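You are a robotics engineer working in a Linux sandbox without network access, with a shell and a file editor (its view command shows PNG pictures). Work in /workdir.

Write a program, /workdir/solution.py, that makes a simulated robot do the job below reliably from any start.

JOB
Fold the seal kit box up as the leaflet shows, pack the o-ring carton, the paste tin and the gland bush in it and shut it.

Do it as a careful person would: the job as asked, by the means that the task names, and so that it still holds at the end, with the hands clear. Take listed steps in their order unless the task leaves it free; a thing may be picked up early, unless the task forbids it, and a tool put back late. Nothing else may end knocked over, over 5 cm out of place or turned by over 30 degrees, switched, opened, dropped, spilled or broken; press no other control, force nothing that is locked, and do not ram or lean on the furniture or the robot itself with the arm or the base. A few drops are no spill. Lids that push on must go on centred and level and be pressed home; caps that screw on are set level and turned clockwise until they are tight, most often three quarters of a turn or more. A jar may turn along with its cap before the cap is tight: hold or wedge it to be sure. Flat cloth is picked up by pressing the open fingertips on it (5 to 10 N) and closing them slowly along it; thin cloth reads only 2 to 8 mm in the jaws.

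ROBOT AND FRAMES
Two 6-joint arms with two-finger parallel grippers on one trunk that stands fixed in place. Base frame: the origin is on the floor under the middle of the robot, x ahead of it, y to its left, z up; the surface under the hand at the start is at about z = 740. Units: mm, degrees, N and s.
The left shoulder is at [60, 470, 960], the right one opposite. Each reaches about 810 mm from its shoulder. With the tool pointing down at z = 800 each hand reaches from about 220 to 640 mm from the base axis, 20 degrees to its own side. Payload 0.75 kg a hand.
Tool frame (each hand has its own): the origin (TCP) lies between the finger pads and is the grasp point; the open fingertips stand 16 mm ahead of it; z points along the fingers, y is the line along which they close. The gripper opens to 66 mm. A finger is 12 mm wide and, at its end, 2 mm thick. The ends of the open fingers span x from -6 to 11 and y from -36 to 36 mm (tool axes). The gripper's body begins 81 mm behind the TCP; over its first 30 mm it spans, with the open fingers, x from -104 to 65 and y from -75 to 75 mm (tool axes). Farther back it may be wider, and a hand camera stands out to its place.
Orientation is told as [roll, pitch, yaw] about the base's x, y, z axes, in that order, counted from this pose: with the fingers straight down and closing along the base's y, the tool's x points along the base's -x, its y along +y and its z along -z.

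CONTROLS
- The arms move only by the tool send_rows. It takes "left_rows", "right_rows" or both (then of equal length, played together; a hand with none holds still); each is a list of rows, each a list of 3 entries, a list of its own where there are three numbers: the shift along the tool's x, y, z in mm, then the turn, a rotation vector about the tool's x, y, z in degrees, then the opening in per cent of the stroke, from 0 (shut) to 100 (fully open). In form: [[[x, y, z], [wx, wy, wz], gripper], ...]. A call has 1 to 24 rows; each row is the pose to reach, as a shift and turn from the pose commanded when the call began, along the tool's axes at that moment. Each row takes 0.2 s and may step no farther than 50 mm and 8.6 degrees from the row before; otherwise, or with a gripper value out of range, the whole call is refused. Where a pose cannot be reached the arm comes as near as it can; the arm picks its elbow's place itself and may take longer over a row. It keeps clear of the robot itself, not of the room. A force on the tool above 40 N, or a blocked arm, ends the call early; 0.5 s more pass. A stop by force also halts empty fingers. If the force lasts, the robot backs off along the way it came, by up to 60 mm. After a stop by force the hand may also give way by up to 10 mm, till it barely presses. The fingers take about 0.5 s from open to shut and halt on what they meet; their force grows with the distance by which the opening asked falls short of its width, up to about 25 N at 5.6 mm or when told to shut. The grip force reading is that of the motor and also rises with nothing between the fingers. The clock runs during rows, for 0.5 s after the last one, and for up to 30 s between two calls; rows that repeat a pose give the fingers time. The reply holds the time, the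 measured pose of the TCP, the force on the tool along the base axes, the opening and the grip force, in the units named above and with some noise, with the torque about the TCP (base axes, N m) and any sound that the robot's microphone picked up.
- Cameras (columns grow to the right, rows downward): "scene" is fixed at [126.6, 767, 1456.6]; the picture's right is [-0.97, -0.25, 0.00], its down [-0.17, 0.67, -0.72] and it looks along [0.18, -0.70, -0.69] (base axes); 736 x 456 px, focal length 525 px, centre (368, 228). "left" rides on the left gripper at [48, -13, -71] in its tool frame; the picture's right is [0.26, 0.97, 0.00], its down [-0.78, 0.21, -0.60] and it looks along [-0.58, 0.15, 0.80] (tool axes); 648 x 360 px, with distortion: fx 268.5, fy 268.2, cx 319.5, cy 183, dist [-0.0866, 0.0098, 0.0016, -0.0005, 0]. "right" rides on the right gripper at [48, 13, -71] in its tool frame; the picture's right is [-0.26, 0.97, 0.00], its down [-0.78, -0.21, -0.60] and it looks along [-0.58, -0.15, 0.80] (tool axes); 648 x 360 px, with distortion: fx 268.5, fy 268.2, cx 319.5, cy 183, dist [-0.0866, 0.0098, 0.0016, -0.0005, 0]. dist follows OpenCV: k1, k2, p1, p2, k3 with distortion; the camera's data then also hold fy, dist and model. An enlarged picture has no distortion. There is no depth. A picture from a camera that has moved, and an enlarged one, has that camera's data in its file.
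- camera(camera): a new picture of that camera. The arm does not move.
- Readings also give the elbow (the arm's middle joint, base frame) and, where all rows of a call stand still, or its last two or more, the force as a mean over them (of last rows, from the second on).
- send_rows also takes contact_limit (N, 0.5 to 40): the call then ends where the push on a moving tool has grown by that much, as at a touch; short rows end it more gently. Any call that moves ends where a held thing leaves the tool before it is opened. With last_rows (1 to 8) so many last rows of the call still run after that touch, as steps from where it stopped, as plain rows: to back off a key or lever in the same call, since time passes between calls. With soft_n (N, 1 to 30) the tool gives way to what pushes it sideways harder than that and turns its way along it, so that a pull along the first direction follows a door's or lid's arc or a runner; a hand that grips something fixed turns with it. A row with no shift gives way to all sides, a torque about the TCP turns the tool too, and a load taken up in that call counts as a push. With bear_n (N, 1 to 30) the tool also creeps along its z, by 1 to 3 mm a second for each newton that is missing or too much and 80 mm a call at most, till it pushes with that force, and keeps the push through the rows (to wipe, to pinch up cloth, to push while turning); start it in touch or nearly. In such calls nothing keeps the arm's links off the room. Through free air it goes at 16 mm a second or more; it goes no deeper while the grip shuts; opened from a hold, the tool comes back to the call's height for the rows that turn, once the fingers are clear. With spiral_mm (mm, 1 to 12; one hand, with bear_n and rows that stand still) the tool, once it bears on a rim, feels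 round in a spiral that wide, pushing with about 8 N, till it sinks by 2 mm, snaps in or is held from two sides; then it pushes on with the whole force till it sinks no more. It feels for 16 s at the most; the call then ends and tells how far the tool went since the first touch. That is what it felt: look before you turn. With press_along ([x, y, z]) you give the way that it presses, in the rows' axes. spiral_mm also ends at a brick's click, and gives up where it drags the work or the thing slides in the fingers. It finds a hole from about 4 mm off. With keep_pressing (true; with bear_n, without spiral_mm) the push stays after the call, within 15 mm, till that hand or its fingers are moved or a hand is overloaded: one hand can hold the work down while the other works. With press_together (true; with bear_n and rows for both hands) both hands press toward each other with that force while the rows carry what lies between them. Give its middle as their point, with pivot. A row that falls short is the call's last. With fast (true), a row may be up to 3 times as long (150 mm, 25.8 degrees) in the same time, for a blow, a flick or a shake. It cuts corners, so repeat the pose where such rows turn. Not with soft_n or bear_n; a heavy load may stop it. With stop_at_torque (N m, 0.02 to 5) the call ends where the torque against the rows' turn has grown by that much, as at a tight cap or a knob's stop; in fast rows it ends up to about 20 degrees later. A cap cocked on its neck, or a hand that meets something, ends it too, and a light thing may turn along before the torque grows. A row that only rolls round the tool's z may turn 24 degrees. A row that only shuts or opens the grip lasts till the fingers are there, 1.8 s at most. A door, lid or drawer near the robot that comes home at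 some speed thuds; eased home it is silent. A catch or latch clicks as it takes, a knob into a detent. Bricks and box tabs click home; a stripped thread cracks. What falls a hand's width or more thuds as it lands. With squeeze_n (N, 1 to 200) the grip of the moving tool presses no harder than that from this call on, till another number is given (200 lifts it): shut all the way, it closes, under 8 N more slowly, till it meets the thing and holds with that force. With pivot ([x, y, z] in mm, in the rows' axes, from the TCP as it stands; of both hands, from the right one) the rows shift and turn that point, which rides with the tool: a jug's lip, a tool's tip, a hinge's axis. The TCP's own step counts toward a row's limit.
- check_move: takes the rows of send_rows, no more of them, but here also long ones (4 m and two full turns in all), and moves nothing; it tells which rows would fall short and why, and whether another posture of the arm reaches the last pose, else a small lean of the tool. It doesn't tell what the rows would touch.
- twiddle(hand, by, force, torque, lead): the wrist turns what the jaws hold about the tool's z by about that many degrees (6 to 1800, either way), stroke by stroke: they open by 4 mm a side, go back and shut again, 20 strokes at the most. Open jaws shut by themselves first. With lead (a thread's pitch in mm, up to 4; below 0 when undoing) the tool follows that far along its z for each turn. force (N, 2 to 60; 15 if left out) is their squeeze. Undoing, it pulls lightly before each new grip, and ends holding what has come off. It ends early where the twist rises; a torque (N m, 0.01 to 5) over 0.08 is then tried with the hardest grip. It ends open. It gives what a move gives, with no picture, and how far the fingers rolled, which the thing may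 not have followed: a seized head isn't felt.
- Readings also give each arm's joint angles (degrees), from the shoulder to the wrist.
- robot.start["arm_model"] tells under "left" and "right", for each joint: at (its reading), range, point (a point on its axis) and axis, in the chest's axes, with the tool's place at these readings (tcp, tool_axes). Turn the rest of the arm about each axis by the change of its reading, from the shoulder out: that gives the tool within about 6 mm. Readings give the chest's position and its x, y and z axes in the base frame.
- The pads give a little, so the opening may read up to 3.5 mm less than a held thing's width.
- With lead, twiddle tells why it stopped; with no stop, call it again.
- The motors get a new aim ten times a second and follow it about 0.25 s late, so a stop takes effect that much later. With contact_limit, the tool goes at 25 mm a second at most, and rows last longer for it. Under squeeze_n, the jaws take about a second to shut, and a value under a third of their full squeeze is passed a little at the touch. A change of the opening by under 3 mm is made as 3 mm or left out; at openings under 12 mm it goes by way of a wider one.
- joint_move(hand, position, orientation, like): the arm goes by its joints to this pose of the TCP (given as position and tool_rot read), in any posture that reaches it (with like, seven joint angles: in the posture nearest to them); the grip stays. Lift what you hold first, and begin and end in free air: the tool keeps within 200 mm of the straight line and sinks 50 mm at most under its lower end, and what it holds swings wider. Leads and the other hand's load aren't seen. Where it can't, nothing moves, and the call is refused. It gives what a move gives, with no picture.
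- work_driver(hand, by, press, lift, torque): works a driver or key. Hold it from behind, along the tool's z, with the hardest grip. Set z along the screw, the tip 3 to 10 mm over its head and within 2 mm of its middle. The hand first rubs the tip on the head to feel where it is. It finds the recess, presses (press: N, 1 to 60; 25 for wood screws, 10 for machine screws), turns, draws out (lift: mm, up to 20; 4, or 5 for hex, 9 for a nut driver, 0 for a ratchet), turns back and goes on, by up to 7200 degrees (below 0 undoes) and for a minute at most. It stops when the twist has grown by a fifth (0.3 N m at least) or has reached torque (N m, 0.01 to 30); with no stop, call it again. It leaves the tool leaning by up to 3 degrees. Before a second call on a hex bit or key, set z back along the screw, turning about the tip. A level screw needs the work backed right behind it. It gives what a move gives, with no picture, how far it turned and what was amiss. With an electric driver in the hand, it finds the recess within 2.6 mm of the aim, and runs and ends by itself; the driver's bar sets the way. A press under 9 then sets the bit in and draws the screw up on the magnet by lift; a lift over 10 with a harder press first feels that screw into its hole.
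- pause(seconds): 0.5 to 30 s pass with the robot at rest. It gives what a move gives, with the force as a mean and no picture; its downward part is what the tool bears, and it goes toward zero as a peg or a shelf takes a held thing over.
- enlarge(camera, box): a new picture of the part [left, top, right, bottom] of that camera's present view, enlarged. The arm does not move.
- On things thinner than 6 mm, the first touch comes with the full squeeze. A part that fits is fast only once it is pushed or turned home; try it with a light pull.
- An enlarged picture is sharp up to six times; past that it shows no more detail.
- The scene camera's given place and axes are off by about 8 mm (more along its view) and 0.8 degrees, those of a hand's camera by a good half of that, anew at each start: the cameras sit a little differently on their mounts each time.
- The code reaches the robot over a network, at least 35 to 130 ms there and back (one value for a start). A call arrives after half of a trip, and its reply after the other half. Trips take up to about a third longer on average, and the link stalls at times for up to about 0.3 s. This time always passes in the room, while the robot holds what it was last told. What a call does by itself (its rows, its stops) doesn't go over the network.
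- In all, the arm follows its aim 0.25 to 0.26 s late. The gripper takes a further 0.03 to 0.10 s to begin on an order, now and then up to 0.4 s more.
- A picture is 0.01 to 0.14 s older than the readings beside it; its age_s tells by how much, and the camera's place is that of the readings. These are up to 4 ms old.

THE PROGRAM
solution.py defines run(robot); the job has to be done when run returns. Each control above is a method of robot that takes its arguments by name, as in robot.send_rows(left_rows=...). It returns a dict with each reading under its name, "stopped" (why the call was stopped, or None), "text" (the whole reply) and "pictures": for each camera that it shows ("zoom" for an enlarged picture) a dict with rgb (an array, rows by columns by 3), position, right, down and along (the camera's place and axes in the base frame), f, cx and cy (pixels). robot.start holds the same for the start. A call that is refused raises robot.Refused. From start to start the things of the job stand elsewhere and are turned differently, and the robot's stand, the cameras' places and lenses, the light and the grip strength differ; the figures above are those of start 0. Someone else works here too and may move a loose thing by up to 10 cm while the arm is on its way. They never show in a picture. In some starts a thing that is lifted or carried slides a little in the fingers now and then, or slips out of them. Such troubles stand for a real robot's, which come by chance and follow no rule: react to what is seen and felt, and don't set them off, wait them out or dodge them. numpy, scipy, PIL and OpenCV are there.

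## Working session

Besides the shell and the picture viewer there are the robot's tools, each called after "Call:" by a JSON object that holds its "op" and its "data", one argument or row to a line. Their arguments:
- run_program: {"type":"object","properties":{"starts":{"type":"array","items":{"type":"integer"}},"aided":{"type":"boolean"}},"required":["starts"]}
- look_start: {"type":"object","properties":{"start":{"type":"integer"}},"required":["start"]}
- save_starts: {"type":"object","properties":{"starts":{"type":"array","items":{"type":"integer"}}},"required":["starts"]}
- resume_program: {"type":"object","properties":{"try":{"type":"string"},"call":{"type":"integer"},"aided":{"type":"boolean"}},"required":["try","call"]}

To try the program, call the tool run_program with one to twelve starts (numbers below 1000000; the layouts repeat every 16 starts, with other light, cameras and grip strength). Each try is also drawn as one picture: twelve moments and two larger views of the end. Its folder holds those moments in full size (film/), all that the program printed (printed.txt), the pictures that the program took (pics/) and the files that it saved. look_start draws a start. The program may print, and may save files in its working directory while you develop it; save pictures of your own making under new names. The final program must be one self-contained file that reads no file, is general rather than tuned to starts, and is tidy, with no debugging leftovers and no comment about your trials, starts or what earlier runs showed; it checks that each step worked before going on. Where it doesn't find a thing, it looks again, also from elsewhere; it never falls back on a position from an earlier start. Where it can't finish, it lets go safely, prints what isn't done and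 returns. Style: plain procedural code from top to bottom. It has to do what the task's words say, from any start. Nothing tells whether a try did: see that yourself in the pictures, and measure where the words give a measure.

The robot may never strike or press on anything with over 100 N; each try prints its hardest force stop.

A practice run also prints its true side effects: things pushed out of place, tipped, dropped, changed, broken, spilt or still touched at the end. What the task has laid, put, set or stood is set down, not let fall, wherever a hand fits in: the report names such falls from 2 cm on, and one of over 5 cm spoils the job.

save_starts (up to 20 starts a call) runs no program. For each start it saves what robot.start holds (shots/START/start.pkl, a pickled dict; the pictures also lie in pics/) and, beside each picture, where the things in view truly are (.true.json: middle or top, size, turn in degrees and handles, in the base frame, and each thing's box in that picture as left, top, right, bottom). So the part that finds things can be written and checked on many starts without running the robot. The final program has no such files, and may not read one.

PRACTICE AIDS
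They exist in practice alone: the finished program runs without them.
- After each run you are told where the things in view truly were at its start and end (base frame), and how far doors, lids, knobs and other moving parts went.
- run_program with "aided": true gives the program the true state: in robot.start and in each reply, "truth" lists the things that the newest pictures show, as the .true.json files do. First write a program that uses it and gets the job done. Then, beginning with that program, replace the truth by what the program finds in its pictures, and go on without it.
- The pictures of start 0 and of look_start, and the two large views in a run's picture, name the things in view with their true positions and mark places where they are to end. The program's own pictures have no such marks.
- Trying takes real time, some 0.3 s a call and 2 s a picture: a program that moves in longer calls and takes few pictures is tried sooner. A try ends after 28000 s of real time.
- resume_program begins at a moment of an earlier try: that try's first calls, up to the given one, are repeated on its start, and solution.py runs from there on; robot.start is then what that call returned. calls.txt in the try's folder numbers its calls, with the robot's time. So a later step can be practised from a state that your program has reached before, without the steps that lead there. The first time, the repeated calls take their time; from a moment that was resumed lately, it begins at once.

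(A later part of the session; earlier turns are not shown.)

```bash
cd /workdir; cat dev/a_base.py dev/b_room.py
```

```text
import numpy as np
import cv2
from scipy.ndimage import map_coordinates
from scipy.spatial.transform import Rotation

HANDS = ("left", "right")
SIDE = {"left": -1.0, "right": 1.0}
OTHER = {"left": "right", "right": "left"}
TABLE = 740.0
R0 = np.diag([-1.0, 1.0, -1.0])
S = {}          # all that the program knows at the moment


class Failed(Exception):
    """A step could not be done."""


# ---------------------------------------------------------------- geometry

def unit(v):
    v = np.asarray(v, float)
    return v / np.linalg.norm(v)


def sin(a):
    return np.sin(np.radians(a))


def cos(a):
    return np.cos(np.radians(a))


def rx(a):
    return np.array([[1, 0, 0], [0, cos(a), -sin(a)], [0, sin(a), cos(a)]])


def ry(a):
    return np.array([[cos(a), 0, sin(a)], [0, 1, 0], [-sin(a), 0, cos(a)]])


def rz(a):
    return np.array([[cos(a), -sin(a), 0], [sin(a), cos(a), 0], [0, 0, 1]])


def rv(v):
    """Rotation matrix of a rotation vector in degrees."""
    return cv2.Rodrigues(np.radians(np.asarray(v, float)))[0]


def vr(R):
    return Rotation.from_matrix(R).as_rotvec(degrees=True)


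def pose(p, R=np.eye(3)):
    T = np.eye(4)
    T[:3, :3], T[:3, 3] = R, p
    return T


def inv(T):
    return pose(-T[:3, :3].T @ T[:3, 3], T[:3, :3].T)


def tf(T, P):
    return np.asarray(P, float) @ T[:3, :3].T + T[:3, 3]


def delta(x):
    return pose(x[:3], rv(x[3:6]))


def blend(A, B, s):
    return pose(A[:3, 3] * (1 - s) + B[:3, 3] * s, A[:3, :3] @ rv(vr(A[:3, :3].T @ B[:3, :3]) * s))


def apart(A, B):
    """Distance and angle between two poses."""
    c = (np.trace(A[:3, :3].T @ B[:3, :3]) - 1) / 2
    return np.linalg.norm(A[:3, 3] - B[:3, 3]), np.degrees(np.arccos(np.clip(c, -1, 1)))


def lean(bearing, tilt, roll=0.0):
    """Tool whose wrist leans toward the bearing; at roll 0 the hand camera is on the under side."""
    return rz(bearing) @ ry(tilt) @ rz(180 + roll) @ R0


# ---------------------------------------------------------------- the arms

TOOL = np.array([[0, 0, 1.0], [0, 1, 0], [-1, 0, 0]])
UPPER, FORE, HAND = np.hypot(60, 300), 300.0, 199.8
LIMITS = np.array([[-175, 175], [-104, 70], [2, 178], [-175, 175], [-105, 126], [-175, 175.0]])
FRICTION = np.array([0.24, 0.62, 0.5, 0.2, 0.15, 0.25])     # degrees by which a joint trails its aim
SOFTNESS = np.array([0.78, 0.24, 0.255, 1.11, 0.715, 1.1])      # degrees by which it gives to 1 N m
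NONE = np.zeros(3)


def chain(h, q):
    """Tool pose, and a point and the axis of every joint."""
    s = SIDE[h]
    shoulder = np.array([60, -470 * s, 960.0])
    R1 = rz(s * q[0])
    elbow = shoulder + R1 @ ry(q[1]) @ [60, 0, 300]
    R3 = R1 @ ry(q[1] + q[2] - 90)
    wrist = elbow + R3[:, 0] * FORE
    R4 = R3 @ rx(s * q[3])
    R6 = R4 @ ry(q[4]) @ rx(s * q[5])
    points = np.array([shoulder, shoulder, elbow, wrist, wrist, wrist])
    axes = np.array([[0, 0, s], R1[:, 1], R1[:, 1], s * R3[:, 0], R4[:, 1], s * R6[:, 0]])
    return pose(wrist + R6[:, 0] * HAND, R6 @ TOOL), points, axes


def fk(h, q):
    return chain(h, q)[0]


def ik(h, T, near=None):
    """Joint angles for a tool pose, with the wrist nearest to a given posture; None if out of reach."""
    s = SIDE[h]
    d = T[:3, 3] - T[:3, 2] * HAND - [60, -470 * s, 960]
    L = np.linalg.norm(d)
    if not 100 < L < UPPER + FORE - 0.05:
        return None
    q0 = s * np.degrees(np.arctan2(d[1], d[0]))
    up = np.degrees(np.arctan2(np.hypot(d[0], d[1]), d[2]) - np.arccos((UPPER**2 + L * L - FORE**2) / (2 * UPPER * L)))
    q1 = up - np.degrees(np.arctan2(60, 300))
    q2 = up + 180 - np.degrees(np.arccos((UPPER**2 + FORE**2 - L * L) / (2 * UPPER * FORE))) - q1
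    M = (rz(s * q0) @ ry(q1 + q2 - 90)).T @ T[:3, :3] @ TOOL.T
    a, b, c = np.degrees([np.arctan2(M[1, 0], -M[2, 0]), np.arccos(np.clip(M[0, 0], -1, 1)), np.arctan2(M[0, 1], M[0, 2])])
    both = (np.array([[q0, q1, q2, s * a, b, s * c], [q0, q1, q2, s * a + 180, -b, s * c + 180]]) + 180) % 360 - 180
    if near is None:
        return both[0]
    return both[np.abs(both - near)[:, 3:5].sum(1).argmin()]


def sag(h, q):
    """Degrees by which each joint gives under the arm's own weight."""
    T, points, axes = chain(h, q)
    torque = np.zeros(6)
    for last, at, kg in ((1, points[1] + 0.65 * (points[2] - points[1]), 0.8),
                         (2, points[2] + 0.55 * (points[3] - points[2]), 0.75),
                         (5, tf(T, [-8, 0, -125]), 0.75)):
        r = at - points[:last + 1]
        torque[:last + 1] += 0.0062 * kg * (r[:, 0] * axes[:last + 1, 1] - r[:, 1] * axes[:last + 1, 0])
    return torque * SOFTNESS


def strain(h, q, push):
    """Degrees by which each joint has to be sent past its place for the fingertips to push with a force (and torque)."""
    T, points, axes = chain(h, q)
    torque = np.cross(tf(T, [4, 0, 16]) - points, push[:3]) / 1000 + (push[3:] if len(push) > 3 else 0)
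    return (torque * axes).sum(1) * SOFTNESS


def read_pose(h, reply):
    return pose(reply[h + "_position"], Rotation.from_euler("xyz", reply[h + "_tool_rot"], degrees=True).as_matrix() @ R0)


def take_readings(reply):
    for h in HANDS:
        rough = np.delete(np.array(reply[h + "_joint angles"], float), 2)
        q = ik(h, read_pose(h, reply), rough)
        S[h]["q"] = rough if q is None else q
        S[h]["width"] = reply[h + "_width"]
        S[h]["force"] = np.array(reply[h + "_contact_force"], float)


def here(h):
    """Where the tool truly is."""
    return fk(h, S[h]["q"] + S[h]["offset"])


def aimed(h):
    """Where the tool was last sent."""
    return fk(h, S[h]["aim"])


def begin(robot):
    S["robot"] = robot
    for h in HANDS:
        S[h] = {"offset": np.zeros(6)}
    take_readings(robot.start)
    for h in HANDS:
        rebase(h)
        S[h]["grip"] = min(100.0, S[h]["width"] / 0.66)


def rebase(h):
    """Work out the pose that the motors were told from the pose where the free arm has come to rest."""
    arm = S[h]
    arm.update(told=fk(h, arm["q"] - sag(h, arm["q"])), aim=arm["q"] + arm["offset"], drag=np.zeros(6), past=np.zeros(6),
               push=NONE, trim=NONE)


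def play(paths, **options):
    """Run rows, given for each hand as (true joint angles, opening, push); sag and friction are made up for."""
    n = max(len(p) for p in paths.values())
    steps = {h: [(S[h]["told"], S[h]["grip"])] for h in paths}
    for i in range(n):
        told = {}
        for h, path in paths.items():
            arm = S[h]
            q, grip, push = path[min(i, len(path) - 1)]
            past = strain(h, q, push)
            arm["drag"] = np.clip(arm["drag"] + (q + past - arm["aim"] - arm["past"]) / (0.3 * FRICTION), -1, 1)
            arm.update(aim=q, grip=grip, push=push, past=past)
            told[h] = pose(arm["trim"]) @ fk(h, q + past - arm["offset"] - sag(h, q) + FRICTION * arm["drag"])
        gaps = np.array([apart(steps[h][-1][0], told[h]) for h in paths])
        parts = int((gaps / [45, 8.4]).max()) + 1
        for h in paths:
            steps[h] += [(blend(steps[h][-1][0], told[h], (k + 1) / parts), S[h]["grip"]) for k in range(parts)]
    for first in range(0, len(steps[h]) - 1, 24):
        rows = {}
        for h in paths:
            start = inv(steps[h][first][0])
            moves = [(start @ T, grip) for T, grip in steps[h][first + 1:first + 25]]
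            rows[h + "_rows"] = [[T[:3, 3].tolist(), vr(T[:3, :3]).tolist(), float(grip)] for T, grip in moves]
            S[h]["told"] = steps[h][first + len(moves)][0]
        reply = S["robot"].send_rows(**rows, **options)
        take_readings(reply)
        if reply["stopped"]:
            print("stopped:", reply["stopped"])
            for h in HANDS:
                rebase(h)
            return False
    return True


def through(h, poses, grip=None, step=12.0, start=None, push=NONE):
    """Rows along straight lines through the poses."""
    grip = S[h]["grip"] if grip is None else grip
    q = S[h]["aim"] if start is None else start
    A, rows = fk(h, q), []
    for B in poses:
        far, turn = apart(A, B)
        n = int(max(1, np.ceil(far / step), np.ceil(turn / 5.5)))
        for i in range(n):
            q = ik(h, blend(A, B, (i + 1) / n), q)
            if q is None:
                raise Failed(f"the {h} hand cannot reach where it has to go")
            rows.append((q, grip, np.asarray(push, float)))
        A = B
    return rows


def swing(h, postures, grip=None):
    """Rows along straight lines in joint space through the postures."""
    grip = S[h]["grip"] if grip is None else grip
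    a, rows = S[h]["aim"], []
    for b in postures:
        Ts = [fk(h, a + (b - a) * s) for s in np.linspace(0, 1, 13)]
        most = max(max(far / 32, turn / 6.3) for far, turn in map(apart, Ts, Ts[1:]))
        n = int(max(1, np.ceil(12 * most)))
        rows += [(a + (b - a) * (i + 1) / n, grip, NONE) for i in range(n)]
        a = b
    return rows


def settle(h):
    """Make up, till the next move through free air, for what the free hand has come to rest off its aim."""
    arm, target = S[h], S[h]["aim"]
    for within in (2.0, 3.0, 3.0):
        miss = here(h)[:3, 3] - fk(h, target)[:3, 3]
        if np.linalg.norm(miss) < within:
            return
        arm.update(trim=arm["trim"] - 0.85 * miss, aim=(target + arm["q"] + arm["offset"]) / 2)
        play({h: [(target, arm["grip"], NONE)] * 3})


# ---------------------------------------------------------------- keeping clear

def block(lo, hi, T=np.eye(4), spacing=30.0):
    """A cuboid: the inverse of its pose, its half sizes and points along its edges."""
    lo, hi = np.minimum(lo, hi).astype(float), np.maximum(lo, hi).astype(float)
    ticks = [np.linspace(a, b, int(np.ceil((b - a) / spacing)) + 1) for a, b in zip(lo, hi)]
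    grid = np.stack(np.meshgrid(*ticks), -1).reshape(-1, 3)
    edge = ((grid == lo) | (grid == hi)).sum(1) >= 2
    return inv(T @ pose((lo + hi) / 2))[None], (hi - lo)[None] / 2, tf(T, grid[edge])


def join(*shapes):
    return tuple(np.concatenate(part) for part in zip(*shapes))


def moved(T, shape):
    return shape[0] @ inv(T), shape[1], tf(T, shape[2])


def distance(points, shape):
    """Least distance of the points from the shape; below zero if one lies inside."""
    d = np.abs(points @ shape[0][:, :3, :3].transpose(0, 2, 1) + shape[0][:, None, :3, 3]) - shape[1][:, None]
    deepest = np.maximum(np.maximum(d[..., 0], d[..., 1]), d[..., 2]).min()
    d = np.maximum(d, 0)
    return deepest if deepest < 0 else np.sqrt(np.einsum("ijk,ijk->ij", d, d).min())


def gap(a, b):
    return min(distance(a[2], b), distance(b[2], a))


PALM = join(block([-20, -77, -100], [28, 77, -73]), block([-33, -33, -135], [33, 33, -100]),
            block([-107, -27, -141], [-33, 27, -103]), block([28, -25, -92], [70, 25, -70]),
            block([-42, -42, -240], [42, 42, -135], spacing=55))
FINGER = join(block([-24, 0, -73], [32, 27, -40]), block([-13, 0, -40], [22, 20, -15]),
              block([-5, 0, -15], [14, 11, 3]), block([-1, 0, 3], [10, 5, 16]))
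FOREARM = block([30, -38, -38], [300, 38, 38], spacing=45)
PLATFORM = block([-300, -700, 700], [170, 700, 833], spacing=2000)


def hand_shape(width):
    mirror = pose([9, -width / 2, 0], rz(180))
    return join(PALM, moved(pose([0, width / 2, 0]), FINGER), moved(mirror, FINGER))


def arm_shape(h, q, hand):
    T, points, axes = chain(h, q)
    along = unit(points[3] - points[2])
    forearm = pose(points[2], np.column_stack([along, axes[2], np.cross(along, axes[2])]))
    return join(moved(T, hand), moved(forearm, FOREARM))


def other_arm(h):
    o = OTHER[h]
    return arm_shape(o, S[o]["aim"], hand_shape(S[o]["width"]))


def joint_room(h, q):
    """Degrees left to the nearest end of a joint, to a straight wrist or to a straight elbow."""
    q = q - S[h]["offset"]
    return min((q - LIMITS[:, 0]).min(), (LIMITS[:, 1] - q).min(), q[4] - 10, q[2] - 18)


def room(h, q, hand, things=()):
    """Millimetres by which an arm keeps clear of the robot, the furniture and other things, beyond a margin."""
    arm = arm_shape(h, q, hand)
    as_read = tf(fk(h, q - S[h]["offset"]), hand[2])
    least = min(distance(as_read, PLATFORM) - 8, distance(arm[2], PLATFORM) - 5, arm[2][:len(PALM[2]), 2].min() - TABLE - 10)
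    for shape, margin in (*S["fixtures"], *things):
        least = min(least, gap(arm, shape) - margin)
    return least


def postures(h, poses, width, things=()):
    """Joint angles for a run of poses; None if one is out of reach or not clear."""
    qs = [ik(h, T) for T in poses]
    if any(q is None or joint_room(h, q) < 3 for q in qs) or any(np.abs(a - b).max() > 120 for a, b in zip(qs, qs[1:])):
        return None
    hand = hand_shape(width)
    return qs if all(room(h, q, hand, things) >= 0 for q in qs) else None


def route(h, goal, hand, things):
    """Postures by which the arm gets to the goal without touching anything."""
    start = S[h]["aim"]
    ends = [min(0.0, room(h, q, hand, things)) - 1.5 for q in (start, goal)]

    def free(a, b):
        n = int(np.abs((b - a) * [8, 8, 7, 3, 4, 2]).max() / 14) + 2
        least = min(ends[0] if a is start else 0, ends[1] if b is goal else 0)
        order = sorted(np.arange(1, n) / n, key=lambda s: (s * 4) % 1)
        return all(room(h, a + (b - a) * s, hand, things) >= least for s in order)

    def ways_out(q):
        T = fk(h, q)
        toward = unit(np.r_[[60, -470 * SIDE[h]] - T[:2, 3], 0])
        shifts = [d * v for d in (35, 70, 120, 180) for v in ([0, 0, 1.0], -T[:3, 2], [0, 0, 1] + 0.6 * toward) @ np.eye(3)]
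        found = [ik(h, pose(shift) @ T) for shift in shifts]
        return [w for w in found if w is not None and joint_room(h, w) > 2 and room(h, w, hand, things) >= 0]

    if free(start, goal):
        return [goal]
    outs = [start] + [w for w in ways_out(start) if free(start, w)]
    ins = [goal] + [w for w in ways_out(goal) if free(w, goal)]
    for _, a, b in sorted(((i + j, a, b) for i, a in enumerate(outs) for j, b in enumerate(ins)), key=lambda t: t[0])[1:]:
        if free(a, b):
            return [w for w in (a, b) if w is not start and w is not goal] + [goal]
    rng = np.random.default_rng(0)
    for _ in range(150):
        a, b = outs[rng.integers(len(outs))], ins[rng.integers(len(ins))]
        via = (a + b) / 2 + [0, -15, -15, 0, 0, 0] + rng.normal(0, [15, 15, 20, 20, 20, 30])
        if joint_room(h, via) > 2 and room(h, via, hand, things) >= 0 and free(a, via) and free(via, b):
            return [w for w in (a, via, b) if w is not start and w is not goal] + [goal]
    raise Failed(f"the {h} hand finds no free way")


def go(h, goal, grip=None, things=None):
    """Move an arm through free air to a posture."""
    grip = S[h]["grip"] if grip is None else grip
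    things = surroundings(h) if things is None else things
    way = route(h, goal, hand_shape(max(S[h]["width"], grip * 0.66)), things)
    S[h]["trim"] = NONE
    if not play({h: swing(h, way, grip)}):
        raise Failed(f"the {h} hand met something on its way")
```

```bash
cd /workdir; cat dev/c_box.py dev/e_hold.py dev/f_fold.py
```

```text
# ---------------------------------------------------------------- the box
# Its frame: the middle of the floor's under side; x (u) away from the robot, y (v) toward the lid.

def both_halves(half):
    return half + [(-u, v) for u, v in half[::-1]]


def make_panels():
    """For each panel: the panel that it hangs on, a point and the axis of its crease, and its outline."""
    panels = {"floor": (None, (0, 0), (1, 0), both_halves([(86.5, -81.5), (86.5, 81.6)])),
              "front": ("floor", (0, -81.5), (-1, 0), both_halves([(88.4, -132.5), (88.4, -85), (86.5, -81.5)])),
              "top": ("front", (0, -132.5), (-1, 0), both_halves([(83.8, -139.4), (84, -132.5)])),
              "inner": ("top", (0, -139.4), (-1, 0), both_halves([(80.2, -190.6), (83.8, -139.4)])),
              "back": ("floor", (0, 81.6), (1, 0), both_halves([(86.3, 81.6), (86.3, 132.4)])),
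              "lid": ("back", (0, 132.4), (1, 0), both_halves([(82.3, 132.4), (82.3, 286)])),
              "flap": ("lid", (0, 286), (1, 0), both_halves([(76.9, 286), (65.4, 328.8)]))}
    for name, s in (("far", 1), ("near", -1)):
        for key, parent, point, axis, outline in (
                (name, "floor", (86.5 * s, 0), (0, -s), [(86.5, -79.5), (137.5, -79.5), (137.5, 79.5), (86.5, 79.5)]),
                (name + " front ear", name, (0, -78.3), (-1, 0), [(89.7, -140), (125.2, -140), (135.6, -119.5), (135.6, -78.3), (89.7, -78.3)]),
                (name + " back ear", name, (0, 78.3), (1, 0), [(89.7, 78.3), (135.5, 78.3), (135.5, 116.5), (125.2, 136.6), (89.7, 136.6)]),
                (name + " wing", "lid", (81.6 * s, 0), (0, -s),
                 [(81.6, 139.4), (91, 141), (98.6, 146.2), (107, 155), (115, 168), (124.6, 186.4), (124.6, 262.2), (81.6, 280)])):
            panels[key] = (parent, point, axis, [(s * u, v) for u, v in outline[::s]])
    return panels


PANELS = make_panels()
CARD = 3.0
ITEMS = {"o-ring carton": (70, 50, 20), "paste tin": (47, 47, 19), "gland bush": (42, 42, 20)}
SLABS = {k: block([*np.min(p[3], 0), 0], [*np.max(p[3], 0), CARD]) for k, p in PANELS.items()}


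def panel_poses(box, angles):
    poses = {None: box}
    for key, (parent, point, axis, _) in PANELS.items():
        R, p = rv(np.r_[axis, 0] * angles.get(key, 0.0)), np.r_[point, CARD / 2]
        poses[key] = poses[parent] @ pose(p - R @ p, R)
    return poses


def box_shape(without=(), standing=False):
    """The box as it stands now; with standing, only the panels that rise from the table."""
    poses = panel_poses(S["box"], S["angles"])
    slabs = [moved(poses[k], SLABS[k]) for k in PANELS if not k.startswith(tuple(without))]
    slabs = [s for s in slabs if not standing or s[2][:, 2].max() > TABLE + 12]
    return [join(*slabs)] if slabs else []


def item_shapes(without=None):
    return [block([-ITEMS[k][0] / 2, -ITEMS[k][1] / 2, 0], [ITEMS[k][0] / 2, ITEMS[k][1] / 2, ITEMS[k][2]], T)
            for k, T in S["items"].items() if k != without]


def surroundings(h):
    """All that a hand has to keep clear of on its way, with a margin for each."""
    return [(other_arm(h), 20)] + [(s, 10) for s in box_shape() + item_shapes()]


def neighbours(h, without=()):
    """All that a hand has to keep clear of while it works on some panels."""
    return [(other_arm(h), 12)] + [(s, 2) for s in box_shape(without, True)] + [(s, 4) for s in item_shapes()]


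# ---------------------------------------------------------------- fingertips

TIP = np.array([4.5, 0, 17.0])
UP = np.array([0, 0, 1.0])


def tip_at(point, R):
    return pose(point - R @ TIP, R)


def raised(T, by):
    return pose(UP * by) @ T


def homeward(h, point):
    """Bearing from a point to a hand's shoulder."""
    return np.degrees(np.arctan2(-470 * SIDE[h] - point[1], 60 - point[0]))


def swept(h, qs, width):
    hand = hand_shape(width)
    return [(arm_shape(h, q, hand), 12) for q in qs]


def plan_holder(h, spots, things):
    """Postures above and on the card, for holding it down on the table with both fingertips."""
    things = [(s, 3) for s in box_shape(standing=True) + item_shapes()] + things
    for tilt in (20, 30, 38):
        for spot in spots:
            point = tf(S["box"], [*spot, CARD + 1.3 + 5 * sin(tilt)])
            for swing in (0, 25, -25, 50, -50):
                for roll in (0, 180):
                    T = tip_at(point, lean(homeward(h, point) + swing, tilt, roll))
                    qs = postures(h, [T, T @ pose([0, 0, -35])], 40, things)
                    if qs:
                        return qs[::-1]
    return None


def hold_down(h, qs, force=22.0):
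    go(h, qs[0], 40 / 0.66)
    settle(h)
    rows = through(h, [fk(h, qs[1])], step=8)
    play({h: rows + [(qs[1], S[h]["grip"], -UP * f) for f in np.linspace(3, force, 4)]})


def lift_off(h):
    T = aimed(h)
    play({h: [(S[h]["aim"], S[h]["grip"], S[h]["push"] * k) for k in (0.6, 0.2)] + through(h, [T @ pose([0, 0, -35])])})


def park(h):
    """Take a hand out of the other one's way."""
    spot = np.array([300, -260 * SIDE[h], 1010])
    go(h, ik(h, tip_at(spot, lean(homeward(h, spot), 15))))


# ---------------------------------------------------------------- folding a flap with one hand

# For each flap: its width, and places along its crease where the fingers can take it.
FLAPS = {"far": (51, (10, 35, -15, 60, -40, -62)), "near": (51, (10, 35, -15, 60, -40, -62)),
         "far wing": (43, (222, 202, 246)), "near wing": (43, (222, 202, 246)),
         "flap": (42.8, (0, 25, -25, 48, -48)), "inner": (51.2, (0, -18, 18, -73, 73))}
SKIN = 2.3          # height over a surface at which a fingertip's model point lies when the finger touches


def crease_frame(key, spot):
    """On the table under a crease; x points along the flat flap, z up."""
    _, point, axis, _ = PANELS[key]
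    return S["box"] @ pose([*(point + np.abs(axis) * spot), 0], rz(np.degrees(np.arctan2(axis[0], -axis[1]))))


def jaw(K, point, tilt, hold, finger, width, depth=0.0):
    """Pose astride a crease, tilted inward, with the outer (1) or inner (-1) pad at a point, depth over its tip."""
    side, cant = hold
    R = ry(-tilt) @ rx(cant) @ lean(0, 0, 90 * side)
    low = 4.5 + 4.5 * np.clip(cant / 12, -1, 1) * -side
    return K @ pose(point - R @ [low, finger * side * width / 2, 16 - depth], R)


def pad_push(T, force, hold, finger, width):
    """The push of one fingertip, as a force and a torque between the two."""
    return np.r_[force, np.cross(T[:3, :3] @ [0, finger * hold[0] * width / 2, 0], force) / 1000]


def choose_hold(key, poses, width, hands=HANDS):
    """The first hand, place and way of holding with which all the poses are in reach and clear."""
    things = {h: neighbours(h, (key,)) for h in hands}
    for cant in (0, 14, -14, 26, -26):
        for h in hands:
            for spot in FLAPS[key][1]:
                K = crease_frame(key, spot)
                for hold in ((1, cant), (-1, cant)):
                    qs = postures(h, poses(K, hold), width, things[h])
                    if qs:
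                        return h, K, hold, qs
    return None


def plan_stroke(key):
    width = FLAPS[key][0] + 10.5

    def poses(K, hold):
        return [jaw(K, [-3.5, 0, z], t, (hold[0], hold[1] * max(t, 0) / 45), -1, width)
                for z, t in ((32, -3), (5, -3), (5, 9), (5, 21), (5, 33), (5, 45), (36, 45))]
    return choose_hold(key, poses, width)


def edge_stroke(key):
    """Lift a flat flap: one fingertip holds the card down at the crease, the other takes the edge up by friction."""
    h, K, hold, qs = with_room(lambda: plan_stroke(key))
    span = FLAPS[key][0] + 3.5
    wide, loose = span + 7, span - 16

    def row(tilt, width, opening, force, z=CARD + SKIN):
        inside = np.interp(tilt, [10, 25], [3.5, 0.5])
        T = jaw(K, [-inside, 0, z], tilt, (hold[0], hold[1] * max(tilt, 0) / 45), -1, width)
        return ik(h, T), opening / 0.66, pad_push(T, np.array([0, 0, -force]), hold, -1, width)

    go(h, qs[0], wide / 0.66)
    play({h: [row(-3, wide, wide, 0, z) for z in (22, 13, 13)]})
    settle(h)
    play({h: [row(-3, wide, wide, f, z) for f, z in ((0, 9), (2, 5.3), (8, 5.3), (18, 5.3))]})
    play({h: [row(-3, w, loose, 18) for w in np.linspace(wide, span, 5)] + [row(-3, span, loose, 18)] * 2 +
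         [row(t, np.interp(t, [10, 25], [span, span - 6]), loose, np.interp(t, [15, 35], [18, 10]))
          for t in np.linspace(-3, 45, 15)[1:]]}, squeeze_n=12)
    held = max(S[h]["width"], span - 9)
    print(key, "stroke: width", S[h]["width"], tr())
    play({h: [row(45, held + w, held + 9, 6) for w in (0, 2, 6, 9)] + [row(45, held + 9, held + 9, 0, z) for z in (9, 20, 36)]})
    return h


def pinch_pose(K, key, hold, angle, tilt, depth, width):
    """Pose with the outer pad on the edge of a flap that stands at an angle."""
    return jaw(K, ry(-angle) @ [FLAPS[key][0], 0, -1.5] + [0, 0, 1.5], tilt, hold, 1, width, depth)


def pinch_plan(key, turn_to=None):
    """How to get the fingers round a flap's edge, and, if asked, to turn it over from there."""
    angle = S["angles"][key]
    tilt = max(-9.0, angle - 90) if angle > 30 or turn_to else -9.0
    depth = min(14.0, (FLAPS[key][0] * sin(angle) - 3.5) / cos(tilt) - 1)
    slack = 3 + depth * np.tan(np.radians(90 - angle + tilt))

    def poses(K, hold):
        T = pinch_pose(K, key, hold, angle, tilt, depth, slack)
        turned = [pinch_pose(K, key, hold, a, a - 90, depth, 3) for a in np.linspace(85, turn_to or 85, 5)]
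        return [T @ pose([0, 0, -30]), T] + (turned if turn_to else [])
    found = choose_hold(key, poses, slack + 16)
    return found and (*found, tilt, depth, slack)


def pinch(key, turn_to=None):
    """Take a flap by its faces; as the fingers shut, it comes upright between them."""
    h, K, hold, qs, tilt, depth, slack = with_room(lambda: pinch_plan(key, turn_to))
    angle, T = S["angles"][key], fk(h, qs[1])
    go(h, qs[0], (slack + 16) / 0.66)
    play({h: through(h, [T @ pose([0, 0, -depth - 6])], step=8)})
    settle(h)
    play({h: through(h, [T], step=6)})
    rows = [(qs[1], max(0, slack - 4) / 0.66, NONE)] * 2
    for a in np.arange(angle + 7, 90 + tilt + 7, 7):
        a = min(a, 90 + tilt)
        width = 3 + depth * np.tan(np.radians(90 - a + tilt))
        T = pose([0, 0, 1.5]) @ pinch_pose(K, key, hold, a, tilt, depth, width)
        rows.append((ik(h, T), max(0, width - 10) / 0.66, NONE))
    play({h: rows + [(rows[-1][0], 0, NONE)] * 3}, squeeze_n=200)
    print(key, "pinch: width", S[h]["width"], "depth", round(depth), tr())
    return h, K, hold, 90 + tilt, depth


def let_go(h, opening=30.0):
    T = aimed(h)
    play({h: [(S[h]["aim"], opening / 0.66, NONE)] * 3 + through(h, [T @ pose([0, 0, -35])], opening / 0.66)})


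def overfold(key, peak, seconds):
    """Turn a flap over in the fingers, hold it there so that its crease sets, and ease it back."""
    h, K, hold, angle, depth = pinch(key, peak)
    if 0.8 < S[h]["width"] < 9:
        def turn(a, b):
            poses = [pose([0, 0, 1]) @ pinch_pose(K, key, hold, c, c - 90, depth, 3) for c in np.linspace(a, b, 10)[1:]]
            play({h: [(ik(h, T), 0, NONE) for T in poses]})
        turn(angle, peak)
        take_readings(S["robot"].pause(seconds=seconds))
        turn(peak, 0.6 * peak)
    let_go(h)
    return h


def start_crease(key):
    for _ in range(5):
        if S["angles"].get(key, 0) > 16:
            return
        look(edge_stroke(key), key)
    raise Failed(f"the {key} panel does not come up")


def drag(target, key):
    """Move the box to a new place on the table by one of its walls."""
    h, K, hold, angle, depth = pinch(key)
    grasp, start = inv(S["box"]) @ pose([0, 0, 1]) @ aimed(h), S["box"]
    far, turn = apart(start, target)
    n = int(max(far / 10, turn / 3)) + 1
    play({h: [(ik(h, blend(start, target, (i + 1) / n) @ grasp), 0, NONE) for i in range(n)]})
    S["box"] = target
    let_go(h)
    look(h, key)


def with_room(plan):
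    found = plan()
    if not found:
        raise Failed("no room")
    return found
```

```bash
cd /workdir; cat dev/g_ears.py dev/h_front.py dev/z_dev.py dev/mk.py
```

```text
# ---------------------------------------------------------------- folding a panel that stands free, with the box held

FLOOR_SPOTS = [(0, 30), (0, -30), (-30, 40), (30, 40), (-30, -40), (0, 60), (0, -55), (0, -110), (0, -165), (-35, -170), (35, -170), (0, 110), (0, 170)]
KEEPS = 0.6         # share of its deepest fold that a crease keeps after it has been held there


def panel_grip(point, bearing, side):
    """Tool pose in a panel's frame with the fingertips at a point of it, pointing along a bearing in its plane."""
    z = np.array([cos(bearing), sin(bearing), 0])
    return tip_at(np.r_[point, CARD / 2], np.column_stack([np.cross(UP * side, z), UP * side, z]))


def grip_poses(key, grip, angles):
    return [panel_poses(S["box"], {**S["angles"], key: a})[key] @ grip for a in angles]


def plan_turn(key, peak, grips, holders):
    start = S["angles"].get(key, 0.0)
    things = [(s, 0) for s in box_shape((key,), True) + item_shapes()]
    for grip in grips:
        for h in HANDS:
            poses = grip_poses(key, grip, np.linspace(start, peak, 7))
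            ends = [T @ pose([0, 0, d]) for T in grip_poses(key, grip, (start, peak * KEEPS)) for d in (-40, 0)]
            qs = postures(h, poses, 3, things)
            wide = qs and postures(h, ends, 24, things)
            holder = wide and holders(OTHER[h], swept(h, qs + wide, 24))
            if holder:
                return h, grip, holder
    return None


def turn_panel(h, key, grip, peak):
    """Take a panel by its faces, turn it far past its place, keep it there till the crease sets, and ease it back."""
    start = S["angles"].get(key, 0.0)
    T = grip_poses(key, grip, [start])[0]
    go(h, ik(h, T @ pose([0, 0, -40])), 24 / 0.66)
    play({h: through(h, [T @ pose([0, 0, -22])], step=8)})
    settle(h)
    play({h: through(h, [T], step=7) + [(ik(h, T), 0, NONE)] * 4}, squeeze_n=200)
    print(key, h, "pinched", S[h]["width"], tr())
    if 0.8 < S[h]["width"] < 7 and play({h: through(h, grip_poses(key, grip, np.linspace(start, peak, 24)[1:]), step=30)}):
        take_readings(S["robot"].pause(seconds=20))
        print("held", S[h]["width"], tr())
        play({h: through(h, grip_poses(key, grip, np.linspace(peak, peak * KEEPS, 10)[1:]), step=30)})
    let_go(h, 24)


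def fold_ear(key, peak):
    out, along = (1 if "far" in key else -1), (1 if "back" in key else -1)
    grips = [panel_grip((out * 123.5, along * 113), 90 + out * 90 + lean_by, side) for lean_by in (0, 15, -15) for side in (1, -1)]
    h, grip, holder = with_room(lambda: plan_turn(key, peak, grips, lambda o, things: plan_holder(o, FLOOR_SPOTS, things)))
    park(h)
    hold_down(OTHER[h], holder)
    turn_panel(h, key, grip, peak)
    lift_off(OTHER[h])
    return h


# ---------------------------------------------------------------- the front wall

STRIP = ("front", "top", "inner")
INSIDE_SPOTS = [(0, 20), (-30, 30), (30, 30), (0, 45), (-30, 50)]


def strip_angles():
    return np.array([S["angles"].get(k, 0.0) for k in STRIP])


def on_strip(angles, u, radius, out=0.0):
    """In the box's frame: a point off the inner wall's outer face, at a distance from its crease."""
    return tf(panel_poses(np.eye(4), dict(zip(STRIP, angles)))["inner"], [u, -139.4 - radius, -out])


def across(point, tilt, hold, finger, width):
    """Pose astride the front wall, tilted outward, with the outer (1) or inner (-1) fingertip at a point of the box."""
    return jaw(S["box"] @ pose(NONE, rz(-90)), rz(90) @ point, -tilt, hold, finger, width)


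def plan_strip(poses, width, tilts, spots):
    """The right hand's way of doing a run of poses, and the left hand's hold on the floor meanwhile."""
    things = [(s, 2) for s in box_shape(STRIP, True)] + [(s, 3) for s in item_shapes()]
    for cant in (0, 14, -14, 26, -26):
        for tilt in tilts:
            for u in spots:
                for side in (1, -1):
                    qs = postures("right", poses(u, tilt, (side, cant)), width, things)
                    holder = qs and plan_holder("left", INSIDE_SPOTS, swept("right", qs, width))
                    if holder:
                        return u, tilt, (side, cant), holder
    return None


def start_front():
    """One fingertip, pushed against the end of the front strip, takes it up a little way by friction."""
    start = strip_angles()

    def at(u, tilt, hold, rise, back=0.0, up=0.0):
        bent = start + [rise, 0.12 * rise, 0.12 * rise]
        return across(on_strip(bent, u, 50.2 + back, -2.5) + UP * up, tilt, hold, 1, 66)

    def poses(*way):
        return [at(*way, 0, 6, 35), at(*way, 0, 6), at(*way, 0), at(*way, 32)]
    *way, holder = with_room(lambda: plan_strip(poses, 66, (25, 15, 35), (0, -16, 16, -73, 73)))
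    h, toward = "right", S["box"][:3, :3]

    def row(rise, push):
        return ik(h, at(*way, rise)), 100, toward @ rx(-rise) @ [0, push, rise / 16 - 3 * (rise == 0)]

    hold_down("left", holder, 27)
    go(h, ik(h, at(*way, 0, 6, 35)), 100)
    play({h: through(h, [at(*way, 0, 6, 9)], step=8)})
    settle(h)
    play({h: through(h, [at(*way, 0, 6)], step=4, push=-2 * UP) + [row(0, f) for f in (0, 2, 4, 6, 6)]})
    print("touch", tr(), tf(inv(S["box"]) @ here(h), [4.5, way[2][0] * 33, 16]), S[h]["force"])
    play({h: [row(a, 6) for a in np.linspace(0, 32, 17)[1:]]})
    print("lifted", tr())
    take_readings(S["robot"].pause(seconds=10))
    play({h: [row(a, f) for a, f in ((28, 5), (24, 4), (20, 2))] + through(h, [at(*way, 20, 10), at(*way, 20, 10, 30)], start=row(20, 0)[0])})
    lift_off("left")


def raise_front():
    """With a finger under its end, swing the front strip up against the sides."""
    start = strip_angles()

    def at(u, tilt, hold, share, out=0.0):
        bent = start + (np.array([93, 16, 16]) - start) * [min(1.0, share * 1.15), share, share]
        edge, slope = on_strip(bent, u, 51.2, out), max(bent.sum(), 90 - tilt)
        under = min(20.0, (on_strip(start, u, 51.2)[2] - 4) / sin(max(start.sum(), 90 - tilt)))
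        return across(edge + under * np.array([0, cos(slope), -sin(slope)]), tilt, hold, 1, 66)

    def before(*way):
        return pose(-12 * S["box"][:3, 1]) @ at(*way, 0)

    def poses(*way):
        return [raised(before(*way), 35), before(*way)] + [at(*way, s) for s in (0, 0.3, 0.6, 1)]
    *way, holder = with_room(lambda: plan_strip(poses, 66, (40, 48, 30), (0, -25, 25, -50, 50)))
    h = "right"
    hold_down("left", holder, 27)
    go(h, ik(h, raised(before(*way), 35)), 100)
    settle(h)
    play({h: through(h, [before(*way)] + [at(*way, s) for s in np.linspace(0, 1, 17)])})
    print("raised", tr())
    take_readings(S["robot"].pause(seconds=15))
    play({h: through(h, [at(*way, s) for s in np.linspace(1, 0.5, 7)] + [at(*way, 0.5, 10), at(*way, 0.5, 10) @ pose([0, 0, -35])])})
    lift_off("left")


def roll_front():
    """The inner finger rolls the inner wall over the ears while the outer one backs the front wall; then they clamp it home."""
    start, wide = strip_angles(), 42.0

    def over(u, tilt, hold, share, out=0.0):
        knots = np.array([start, [92, *np.maximum(start[1:], 14)], [92, 50, 42]])
        bent = [np.interp(share, [0, 0.4, 1], k) for k in knots.T]
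        return across(on_strip(bent, u, 31, out + np.interp(share, [0, 0.5, 1], [13, 8, 1.5])), tilt, hold, -1, wide)

    def down(u, tilt, hold, share):
        width = np.interp(share, [0, 0.35, 0.8, 1], [wide, 36, 20, 13])
        return across(np.array([u, -83.5, 46 - 31 * min(1, share * 1.15)]), tilt * max(0, 1 - share * 1.4), hold, 1, width), width

    def poses(*way):
        return [raised(over(*way, 0, 12), 30)] + [over(*way, s) for s in (0, 0.4, 0.7, 1)] + [down(*way, s)[0] for s in (0.3, 0.6, 1)]
    things = box_shape
    *way, holder = with_room(lambda: plan_strip(poses, wide, (20,), (0,)))
    h = "right"
    hold_down("left", holder, 27)
    go(h, ik(h, raised(over(*way, 0, 12), 30)), wide / 0.66)
    settle(h)
    for part in ([over(*way, 0, 12)] + [over(*way, s) for s in np.linspace(0, 0.4, 6)], [over(*way, s) for s in np.linspace(0.4, 0.7, 5)], [over(*way, s) for s in np.linspace(0.7, 1, 5)]):
        play({h: through(h, part, step=8)})
        print("over", tr(), S[h]["force"])
    snap(200); mark("over")
    for shares in np.linspace(0, 1, 17)[1:].reshape(4, 4):
        play({h: [(ik(h, T), max(0, w - 2) / 0.66, NONE) for T, w in (down(*way, s) for s in shares)]})
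        print("down", tr(), S[h]["force"], S[h]["width"])
    play({h: [(S[h]["aim"], 0, NONE)] * 5}, squeeze_n=200)
    print("clamp", tr(), S[h]["force"], S[h]["width"]); mark("clamp")
    T = aimed(h)
    play({h: [(S[h]["aim"], 50, NONE)] * 4 + through(h, [T @ pose([0, 0, -60])], 50)})
    lift_off("left")
import pickle, copy, base64, faulthandler, sys, os
np.set_printoptions(precision=1, suppress=True, linewidth=170)
class Dev:
    """Wraps the robot: numbers the calls, keeps the replies, and saves checkpoints."""
    def __init__(s, robot, n0=0, limit=900):
        faulthandler.dump_traceback_later(limit, exit=True, file=sys.__stderr__)
        s.r, s.n, s.start, s.Refused, s.last, s.marks, s.truth = robot, n0, robot.start, robot.Refused, robot.start, {}, {}
        s.note(robot.start); s.log = []
    def note(s, r):
        s.fresh = {t["name"].replace("seal kit box ", ""): t for t in r.get("truth", [])}; s.truth.update(s.fresh)
    def __getattr__(s, k):
        f = getattr(s.r, k)
        def g(**kw):
            r = f(**kw); s.n += 1; s.last = r; s.note(r)
            if k == "send_rows":
                for h in HANDS:
                    if h + "_rows" in kw: s.log.append(dict(n=s.n, h=h, told=S[h]["told"].copy(), rows=kw[h + "_rows"], T=read_pose(h, r), j=r[h + "_joint angles"], F=r[h + "_contact_force"], M=r[h + "_torque"], stopped=r["stopped"], aim=S[h]["aim"], drag=S[h]["drag"]))
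                pickle.dump(s.log, open("log.pkl", "wb"))
            for line in r["text"].split("\n"):
                if any(w in line for w in ("sound", "click", "thud", "hear")): print("  SOUND", s.n, line)
            return r
        return g
def mark(name):
    d = S["robot"]; d.marks[name] = (d.n, copy.deepcopy({k: v for k, v in S.items() if k != "robot"}))
    pickle.dump(d.marks, open("marks.pkl", "wb")); print("MARK", name, "call", d.n)
def restore(robot, limit=900):
    n, st = pickle.loads(base64.b64decode(STATE)); S.update(st); S["robot"] = Dev(robot, n, limit)
    for h in HANDS: S[h].setdefault("trim", NONE)
SHORT = {"left side": "near", "right side": "far", "left front ear": "nearF", "right front ear": "farF", "left back ear": "nearB", "right back ear": "farB", "front wall": "front", "wall top": "top", "inner wall": "inner", "back wall": "back", "lid": "lid", "lid flap": "flap", "left lid wing": "nearW", "right lid wing": "farW"}
def tr():
    f = S["robot"].fresh; b = f.get("seal kit box")
    return " ".join(f"{SHORT[k]}={t['now']:.1f}" for k, t in sorted(f.items()) if k in SHORT and abs(t["now"]) > 0.5) + (f" box {b['centre']} {b['yaw']} t{b['tilt']}" if b else "")
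def true_box():
    b = S["robot"].truth["seal kit box"]; return pose([b["centre"][0], b["centre"][1], TABLE], rz(b["yaw"]))
def show(h, tag="", tip=(4.5, 0, 16)):
    B = inv(S["box"]); a, m = tf(B @ aimed(h), tip), tf(B @ here(h), tip)
    print(f"#{S['robot'].n}", tag, h[0], "at", m, "err", m - a, "F", B[:3, :3] @ S[h]["force"], "w", S[h]["width"], "|", tr())
def snap(size=300):
    sc = S["robot"].start["pictures"].get("scene") or S["scene"]
    d = tf(S["box"], [0, 30, 40]) - sc["position"]; z = d @ sc["along"]
    x, y = sc["f"] * (d @ sc["right"]) / z + sc["cx"], sc["f"] * (d @ sc["down"]) / z + sc["cy"]
    w = size * sc["f"] / z; hh = w * 0.62
    x, y = np.clip(x, w, 736 - w), np.clip(y, hh, 456 - hh)
    S["robot"].enlarge(camera="scene", box=[int(x - w), int(y - hh), int(x + w), int(y + hh)]); print("  snap", S["robot"].n, tr())
def at(p, R, tip=(4.5, 0, 16)):
    R = S["box"][:3, :3] @ R
    return pose(tf(S["box"], p) - R @ tip, R)
OFFS = {12: ([0.29, -0.37, 0.29, 0.54, -1.18, -0.15], [-1.94, -1.01, 0.82, 5.13, 0.03, -1.57]), 8: ([-1.4, -0.38, 0.56, 3.21, -0.4, -0.62], [1.17, -0.41, 0.04, -2.27, -1.48, 3.08])}
def dev_begin(robot, st, limit=600):
    begin(Dev(robot, 0, limit)); S["scene"] = {k: v for k, v in robot.start["pictures"]["scene"].items() if k != "rgb"}
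    for h, o in zip(HANDS, OFFS[st]): S[h]["offset"] = np.array(o); rebase(h)
    S["fixtures"], S["angles"] = [], {}
    S["box"] = {12: pose([312, 55, 740], rz(-3.4)), 8: pose([327, 69, 740], rz(11))}[st]
def rebox():
    t = S["robot"].fresh; b = t["seal kit box"]; S["box"] = pose([*b["centre"][:2], 740], rz(b["yaw"]))
LONG = {"left side": "near", "right side": "far", "left front ear": "near front ear", "right front ear": "far front ear", "left back ear": "near back ear", "right back ear": "far back ear", "front wall": "front", "wall top": "top", "inner wall": "inner", "back wall": "back", "lid": "lid", "lid flap": "flap", "left lid wing": "near wing", "right lid wing": "far wing"}
def sync():
    """Takes box pose and angles from the truth."""
    t = S["robot"].fresh; S.setdefault("fixtures", []); S.setdefault("angles", {})
    for k, n in LONG.items():
        if k in t: S["angles"][n] = t[k]["now"]
    if "seal kit box" in t:
        b = t["seal kit box"]; S["box"] = pose([*b["centre"][:2], 740], rz(b["yaw"]))
def ang(k): sync(); return S["angles"].get(k, 0.0)
def pick(h, runs, width, things=None):
    for r in runs:
        qs = postures(h, r, width, [(other_arm(h), 15)] if things is None else things)
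        if qs: return qs
    raise Failed("no pose")
def sync():
    t = S["robot"].fresh; S.setdefault("fixtures", []); S.setdefault("angles", {}); S.setdefault("items", {})
    for k, n in LONG.items():
        if k in t: S["angles"][n] = t[k]["now"]
    for k in ITEMS:
        if k in t: S["items"][k] = pose([*t[k]["centre"][:2], t[k]["foot_top_z"][0]], rz(t[k]["yaw"]))
    P = panel_poses(np.eye(4), S["angles"]); a, b = [], []
    for k, n in LONG.items():
        if k in t and "ear" not in n and "wing" not in n: a.append(tf(P[n], [*PANELS[n][1], 1.5])[:2]); b.append(t[k]["pivot"][:2])
    if "seal kit box" in t: a.append([0, 0]); b.append(t["seal kit box"]["centre"][:2])
    if len(a) >= 2:
        a, b = np.array(a), np.array(b); A, B = a - a.mean(0), b - b.mean(0)
        yaw = np.degrees(np.arctan2((A[:, 0] * B[:, 1] - A[:, 1] * B[:, 0]).sum(), (A * B).sum()))
        S["box"] = pose([*(b.mean(0) - rz(yaw)[:2, :2] @ a.mean(0)), 740], rz(yaw))
def where(): return f"box {S['box'][:2, 3]} {np.degrees(np.arctan2(S['box'][1, 0], S['box'][0, 0])):.1f}"
def look(h, key=None):
    T = aimed(h)
    for up in (110, 80, 50, 20):
        q = ik(h, pose([0, 0, up]) @ T)
        if q is not None and joint_room(h, q) > 3: go(h, q); break
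    S["robot"].camera(camera=h); sync()
    if key and {v: k for k, v in LONG.items()}[key] not in S["robot"].fresh or len(S["robot"].fresh) < 8: S["robot"].camera(camera="scene"); sync()
    print("look", S["robot"].n, where(), {k: v for k, v in S["angles"].items() if abs(v) > 1.5})
"""mk.py exp.py [run_dir mark]: builds solution.py from the parts, with an optional saved state."""
import sys, glob, pickle, base64
src = "".join(open(f).read() for f in sorted(glob.glob("/workdir/dev/[a-y]_*.py"))) + open("/workdir/dev/z_dev.py").read()
if len(sys.argv) > 2:
    m = pickle.load(open(glob.glob(f"/workdir/runs/{sys.argv[2]}*/marks.pkl")[0], "rb"))[sys.argv[3]]
    src += f"STATE = {base64.b64encode(pickle.dumps(m))!r}\n"; print("resume call", m[0])
open("/workdir/solution.py", "w").write(src + open(sys.argv[1]).read())
compile(open("/workdir/solution.py").read(), "solution.py", "exec")
```

Call:
{"op": "resume_program", "data": {
  "try": "036_start12",
  "call": 66,
  "aided": true
}}

```text
start 12: the program crashed; ended at 553 s after 121 calls; force stops 0; side effects: none; picture: runs/040_start12/film.png
truly, at the start (base frame, mm): seal kit box middle [312.0, 55.0, 741.0], turned -3.0 degrees; o-ring carton middle [492.0, -113.0, 750.0], turned -86.0 degrees; seal kit box inside top [312.0, 57.0, 743.0], turned -3.0 degrees; paste tin middle [343.0, -240.0, 749.0], turned -52.0 degrees; gland bush middle [261.0, -166.0, 750.0], turned -93.0 degrees; jack ram middle [432.0, -407.0, 820.0], turned -90.0 degrees; seal kit box inner wall middle [302.0, -109.0, 741.0], turned to -0.0 degrees (shut 90.0, open 0.0); seal kit box wall top middle [304.0, -81.0, 741.0], turned to -0.0 degrees (shut 90.0, open 0.0); wiper ring middle [344.0, -409.0, 769.0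], turned -90.0 degrees; seal kit box right front ear middle [417.0, -58.0, 741.0], turned to -0.0 degrees (shut 90.0, open 0.0); seal kit box front wall middle [306.0, -52.0, 741.0], turned to -0.0 degrees (shut 90.0, open 0.0); seal kit box left side middle [200.0, 62.0, 741.0], turned to -0.0 degrees (shut 90.0, open 0.0); seal kit box back wall middle [318.0, 162.0, 741.0], turned to -0.0 degrees (shut 90.0, open 0.0); oil tank middle [512.0, -417.0, 808.0], turned -90.0 degrees; seal kit box left front ear middle [194.0, -46.0, 741.0], turned to -0.0 degrees (shut 90.0, open 0.0); seal kit box left back ear middle [206.0, 168.0, 741.0], turned to 0.0 degrees (shut 90.0, open 0.0)
truly, at the end (base frame, mm): seal kit box middle [366.0, 113.0, 742.0], turned 2.0 degrees; o-ring carton middle [492.0, -113.0, 750.0], turned -86.0 degrees; seal kit box inside top [366.0, 115.0, 743.0], turned 2.0 degrees; paste tin middle [343.0, -240.0, 749.0], turned -52.0 degrees; gland bush middle [261.0, -166.0, 750.0], turned -93.0 degrees; seal kit box right back ear middle [427.0, 198.0, 772.0], turned to 82.5 degrees (shut 90.0, open 0.0); seal kit box back wall middle [362.0, 221.0, 742.0], turned to 0.0 degrees (shut 90.0, open 0.0); seal kit box right side middle [458.0, 117.0, 767.0], turned to 79.0 degrees (shut 90.0, open 0.0); seal kit box left back ear middle [299.0, 190.0, 772.0], turned to 87.3 degrees (shut 90.0, open 0.0); seal kit box left side middle [274.0, 110.0, 767.0], turned to 77.7 degrees (shut 90.0, open 0.0); seal kit box right front ear middle [432.0, 36.0, 772.0], turned to 87.4 degrees (shut 90.0, open 0.0); seal kit box lid middle [358.0, 322.0, 741.0], turned to -0.0 degrees (shut 90.0, open 0.0); seal kit box left front ear middle [306.0, 31.0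, 773.0], turned to 87.1 degrees (shut 90.0, open 0.0); seal kit box front wall middle [370.0, 6.0, 742.0], turned to 0.0 degrees (shut 90.0, open 0.0); seal kit box right lid wing middle [460.0, 330.0, 742.0], turned to 0.4 degrees (shut 90.0, open 0.0); seal kit box wall top middle [372.0, -23.0, 742.0], turned to 0.5 degrees (shut 90.0, open 0.0)
truly, parts that move: seal kit box inner wall turns from 90 (shut) to 0 (open) degrees: -0 at the start, -0 to 1.7 on the way, 0.7 at the end; seal kit box wall top turns from 90 (shut) to 0 (open) degrees: -0 at the start, -0.1 to 0.8 on the way, 0.5 at the end; seal kit box right front ear turns from 90 (shut) to 0 (open) degrees: -0 at the start, -0.6 to 146.2 on the way, 87.4 at the end; seal kit box front wall turns from 90 (shut) to 0 (open) degrees: -0 at the start, -3.2 to 0.4 on the way, 0 at the end; seal kit box left side turns from 90 (shut) to 0 (open) degrees: -0 at the start, -0 to 80.7 on the way, 77.7 at the end; seal kit box back wall turns from 90 (shut) to 0 (open) degrees: -0 at the start, -0.7 to 0.6 on the way, 0 at the end; seal kit box left front ear turns from 90 (shut) to 0 (open) degrees: -0 at the start, -0.3 to 145.9 on the way, 87.1 at the end; seal kit box left back ear turns from 90 (shut) to 0 (open) degrees: 0 at the start, -0.9 to 146.3 on the way, 87.3 at the end
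r=78.4 farB=86.6 farF=146.2 far=81.8 box [357.0, 216.0, 742.0] 5.0 t1
look 126 box [357.2 216.1] 5.2 {'near': 78.4, 'far front ear': 87.4, 'near back ear': 87.5, 'far': 80.5, 'far back ear': 86.6}
near front ear left pinched 1.8 front=-1.0 nearB=87.5 near=77.2 farB=86.6 farF=87.4 far=80.5 box [357.0, 216.0, 742.0] 5.0 t0
held 1.8 front=-3.2 inner=1.7 nearB=87.4 nearF=145.9 near=77.0 farB=86.6 farF=87.4 far=80.5 top=0.8 box [357.0, 216.0, 743.0] 5.0 t1
look 142 box [357.1 216.3] 5.2 {'near': 77.8, 'near front ear': 87.2, 'far front ear': 87.4, 'near back ear': 87.4, 'far': 80.5, 'far back ear': 86.6}
MARK ears call 142
  snap 143 nearB=87.4 nearF=87.2 near=77.8 farB=86.6 farF=87.4 far=80.5 box [357.0, 216.0, 742.0] 5.0 t0
far pinch: width 1.8 depth 14 nearB=87.4 nearF=87.2 near=77.7 farB=86.6 farF=87.4 far=81.1 box [354.0, 216.0, 742.0] 5.0 t0
look 152 box [365.8 112.3] 1.9 {'near': 77.7, 'near front ear': 87.1, 'far front ear': 107.6, 'near back ear': 87.4, 'far': 79.4, 'far back ear': 86.5}
MARK placed2 call 152
touch nearB=87.4 nearF=87.1 near=77.7 farB=86.5 farF=87.4 far=79.0 box [366.0, 113.0, 741.0] 2.0 t0 [  -2.2 -187.4    3.3] [-3.9 -8.   2. ]
lifted inner=0.7 nearB=87.4 nearF=87.1 near=77.7 farB=86.5 farF=87.4 far=79.0 box [366.0, 114.0, 741.0] 2.0 t0
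look 168 box [366.1 113.6] 2.1 {'near': 77.7, 'near front ear': 87.1, 'far front ear': 87.4, 'near back ear': 87.4, 'far': 79.0, 'far back ear': 86.5}
MARK started call 168
raised nearB=87.3 nearF=87.1 near=77.7 farB=82.5 farF=87.4 far=79.0 box [366.0, 114.0, 741.0] 2.0 t0
look 186 box [366.1 113.5] 2.2 {'near': 77.7, 'near front ear': 87.1, 'far front ear': 87.4, 'near back ear': 87.3, 'far': 79.0, 'far back ear': 82.5}
MARK raised call 186
  snap 187 nearB=87.3 nearF=87.1 near=77.7 farB=82.5 farF=87.4 far=79.0 box [366.0, 113.0, 742.0] 2.0 t0
Traceback (most recent call last):
  File "solution.py", line 960, in run
    roll_front(); look("right", "inner"); mark("rolled"); snap()
    ~~~~~~~~~~^^
  File "solution.py", line 840, in roll_front
    *way, holder = with_room(lambda: plan_strip(poses, wide, (20,), (0,)))
                   ~~~~~~~~~^^^^^^^^^^^^^^^^^^^^^^^^^^^^^^^^^^^^^^^^^^^^^^
  File "solution.py", line 672, in with_room
    raise Failed("no room")
<run_path>.Failed: no room
```

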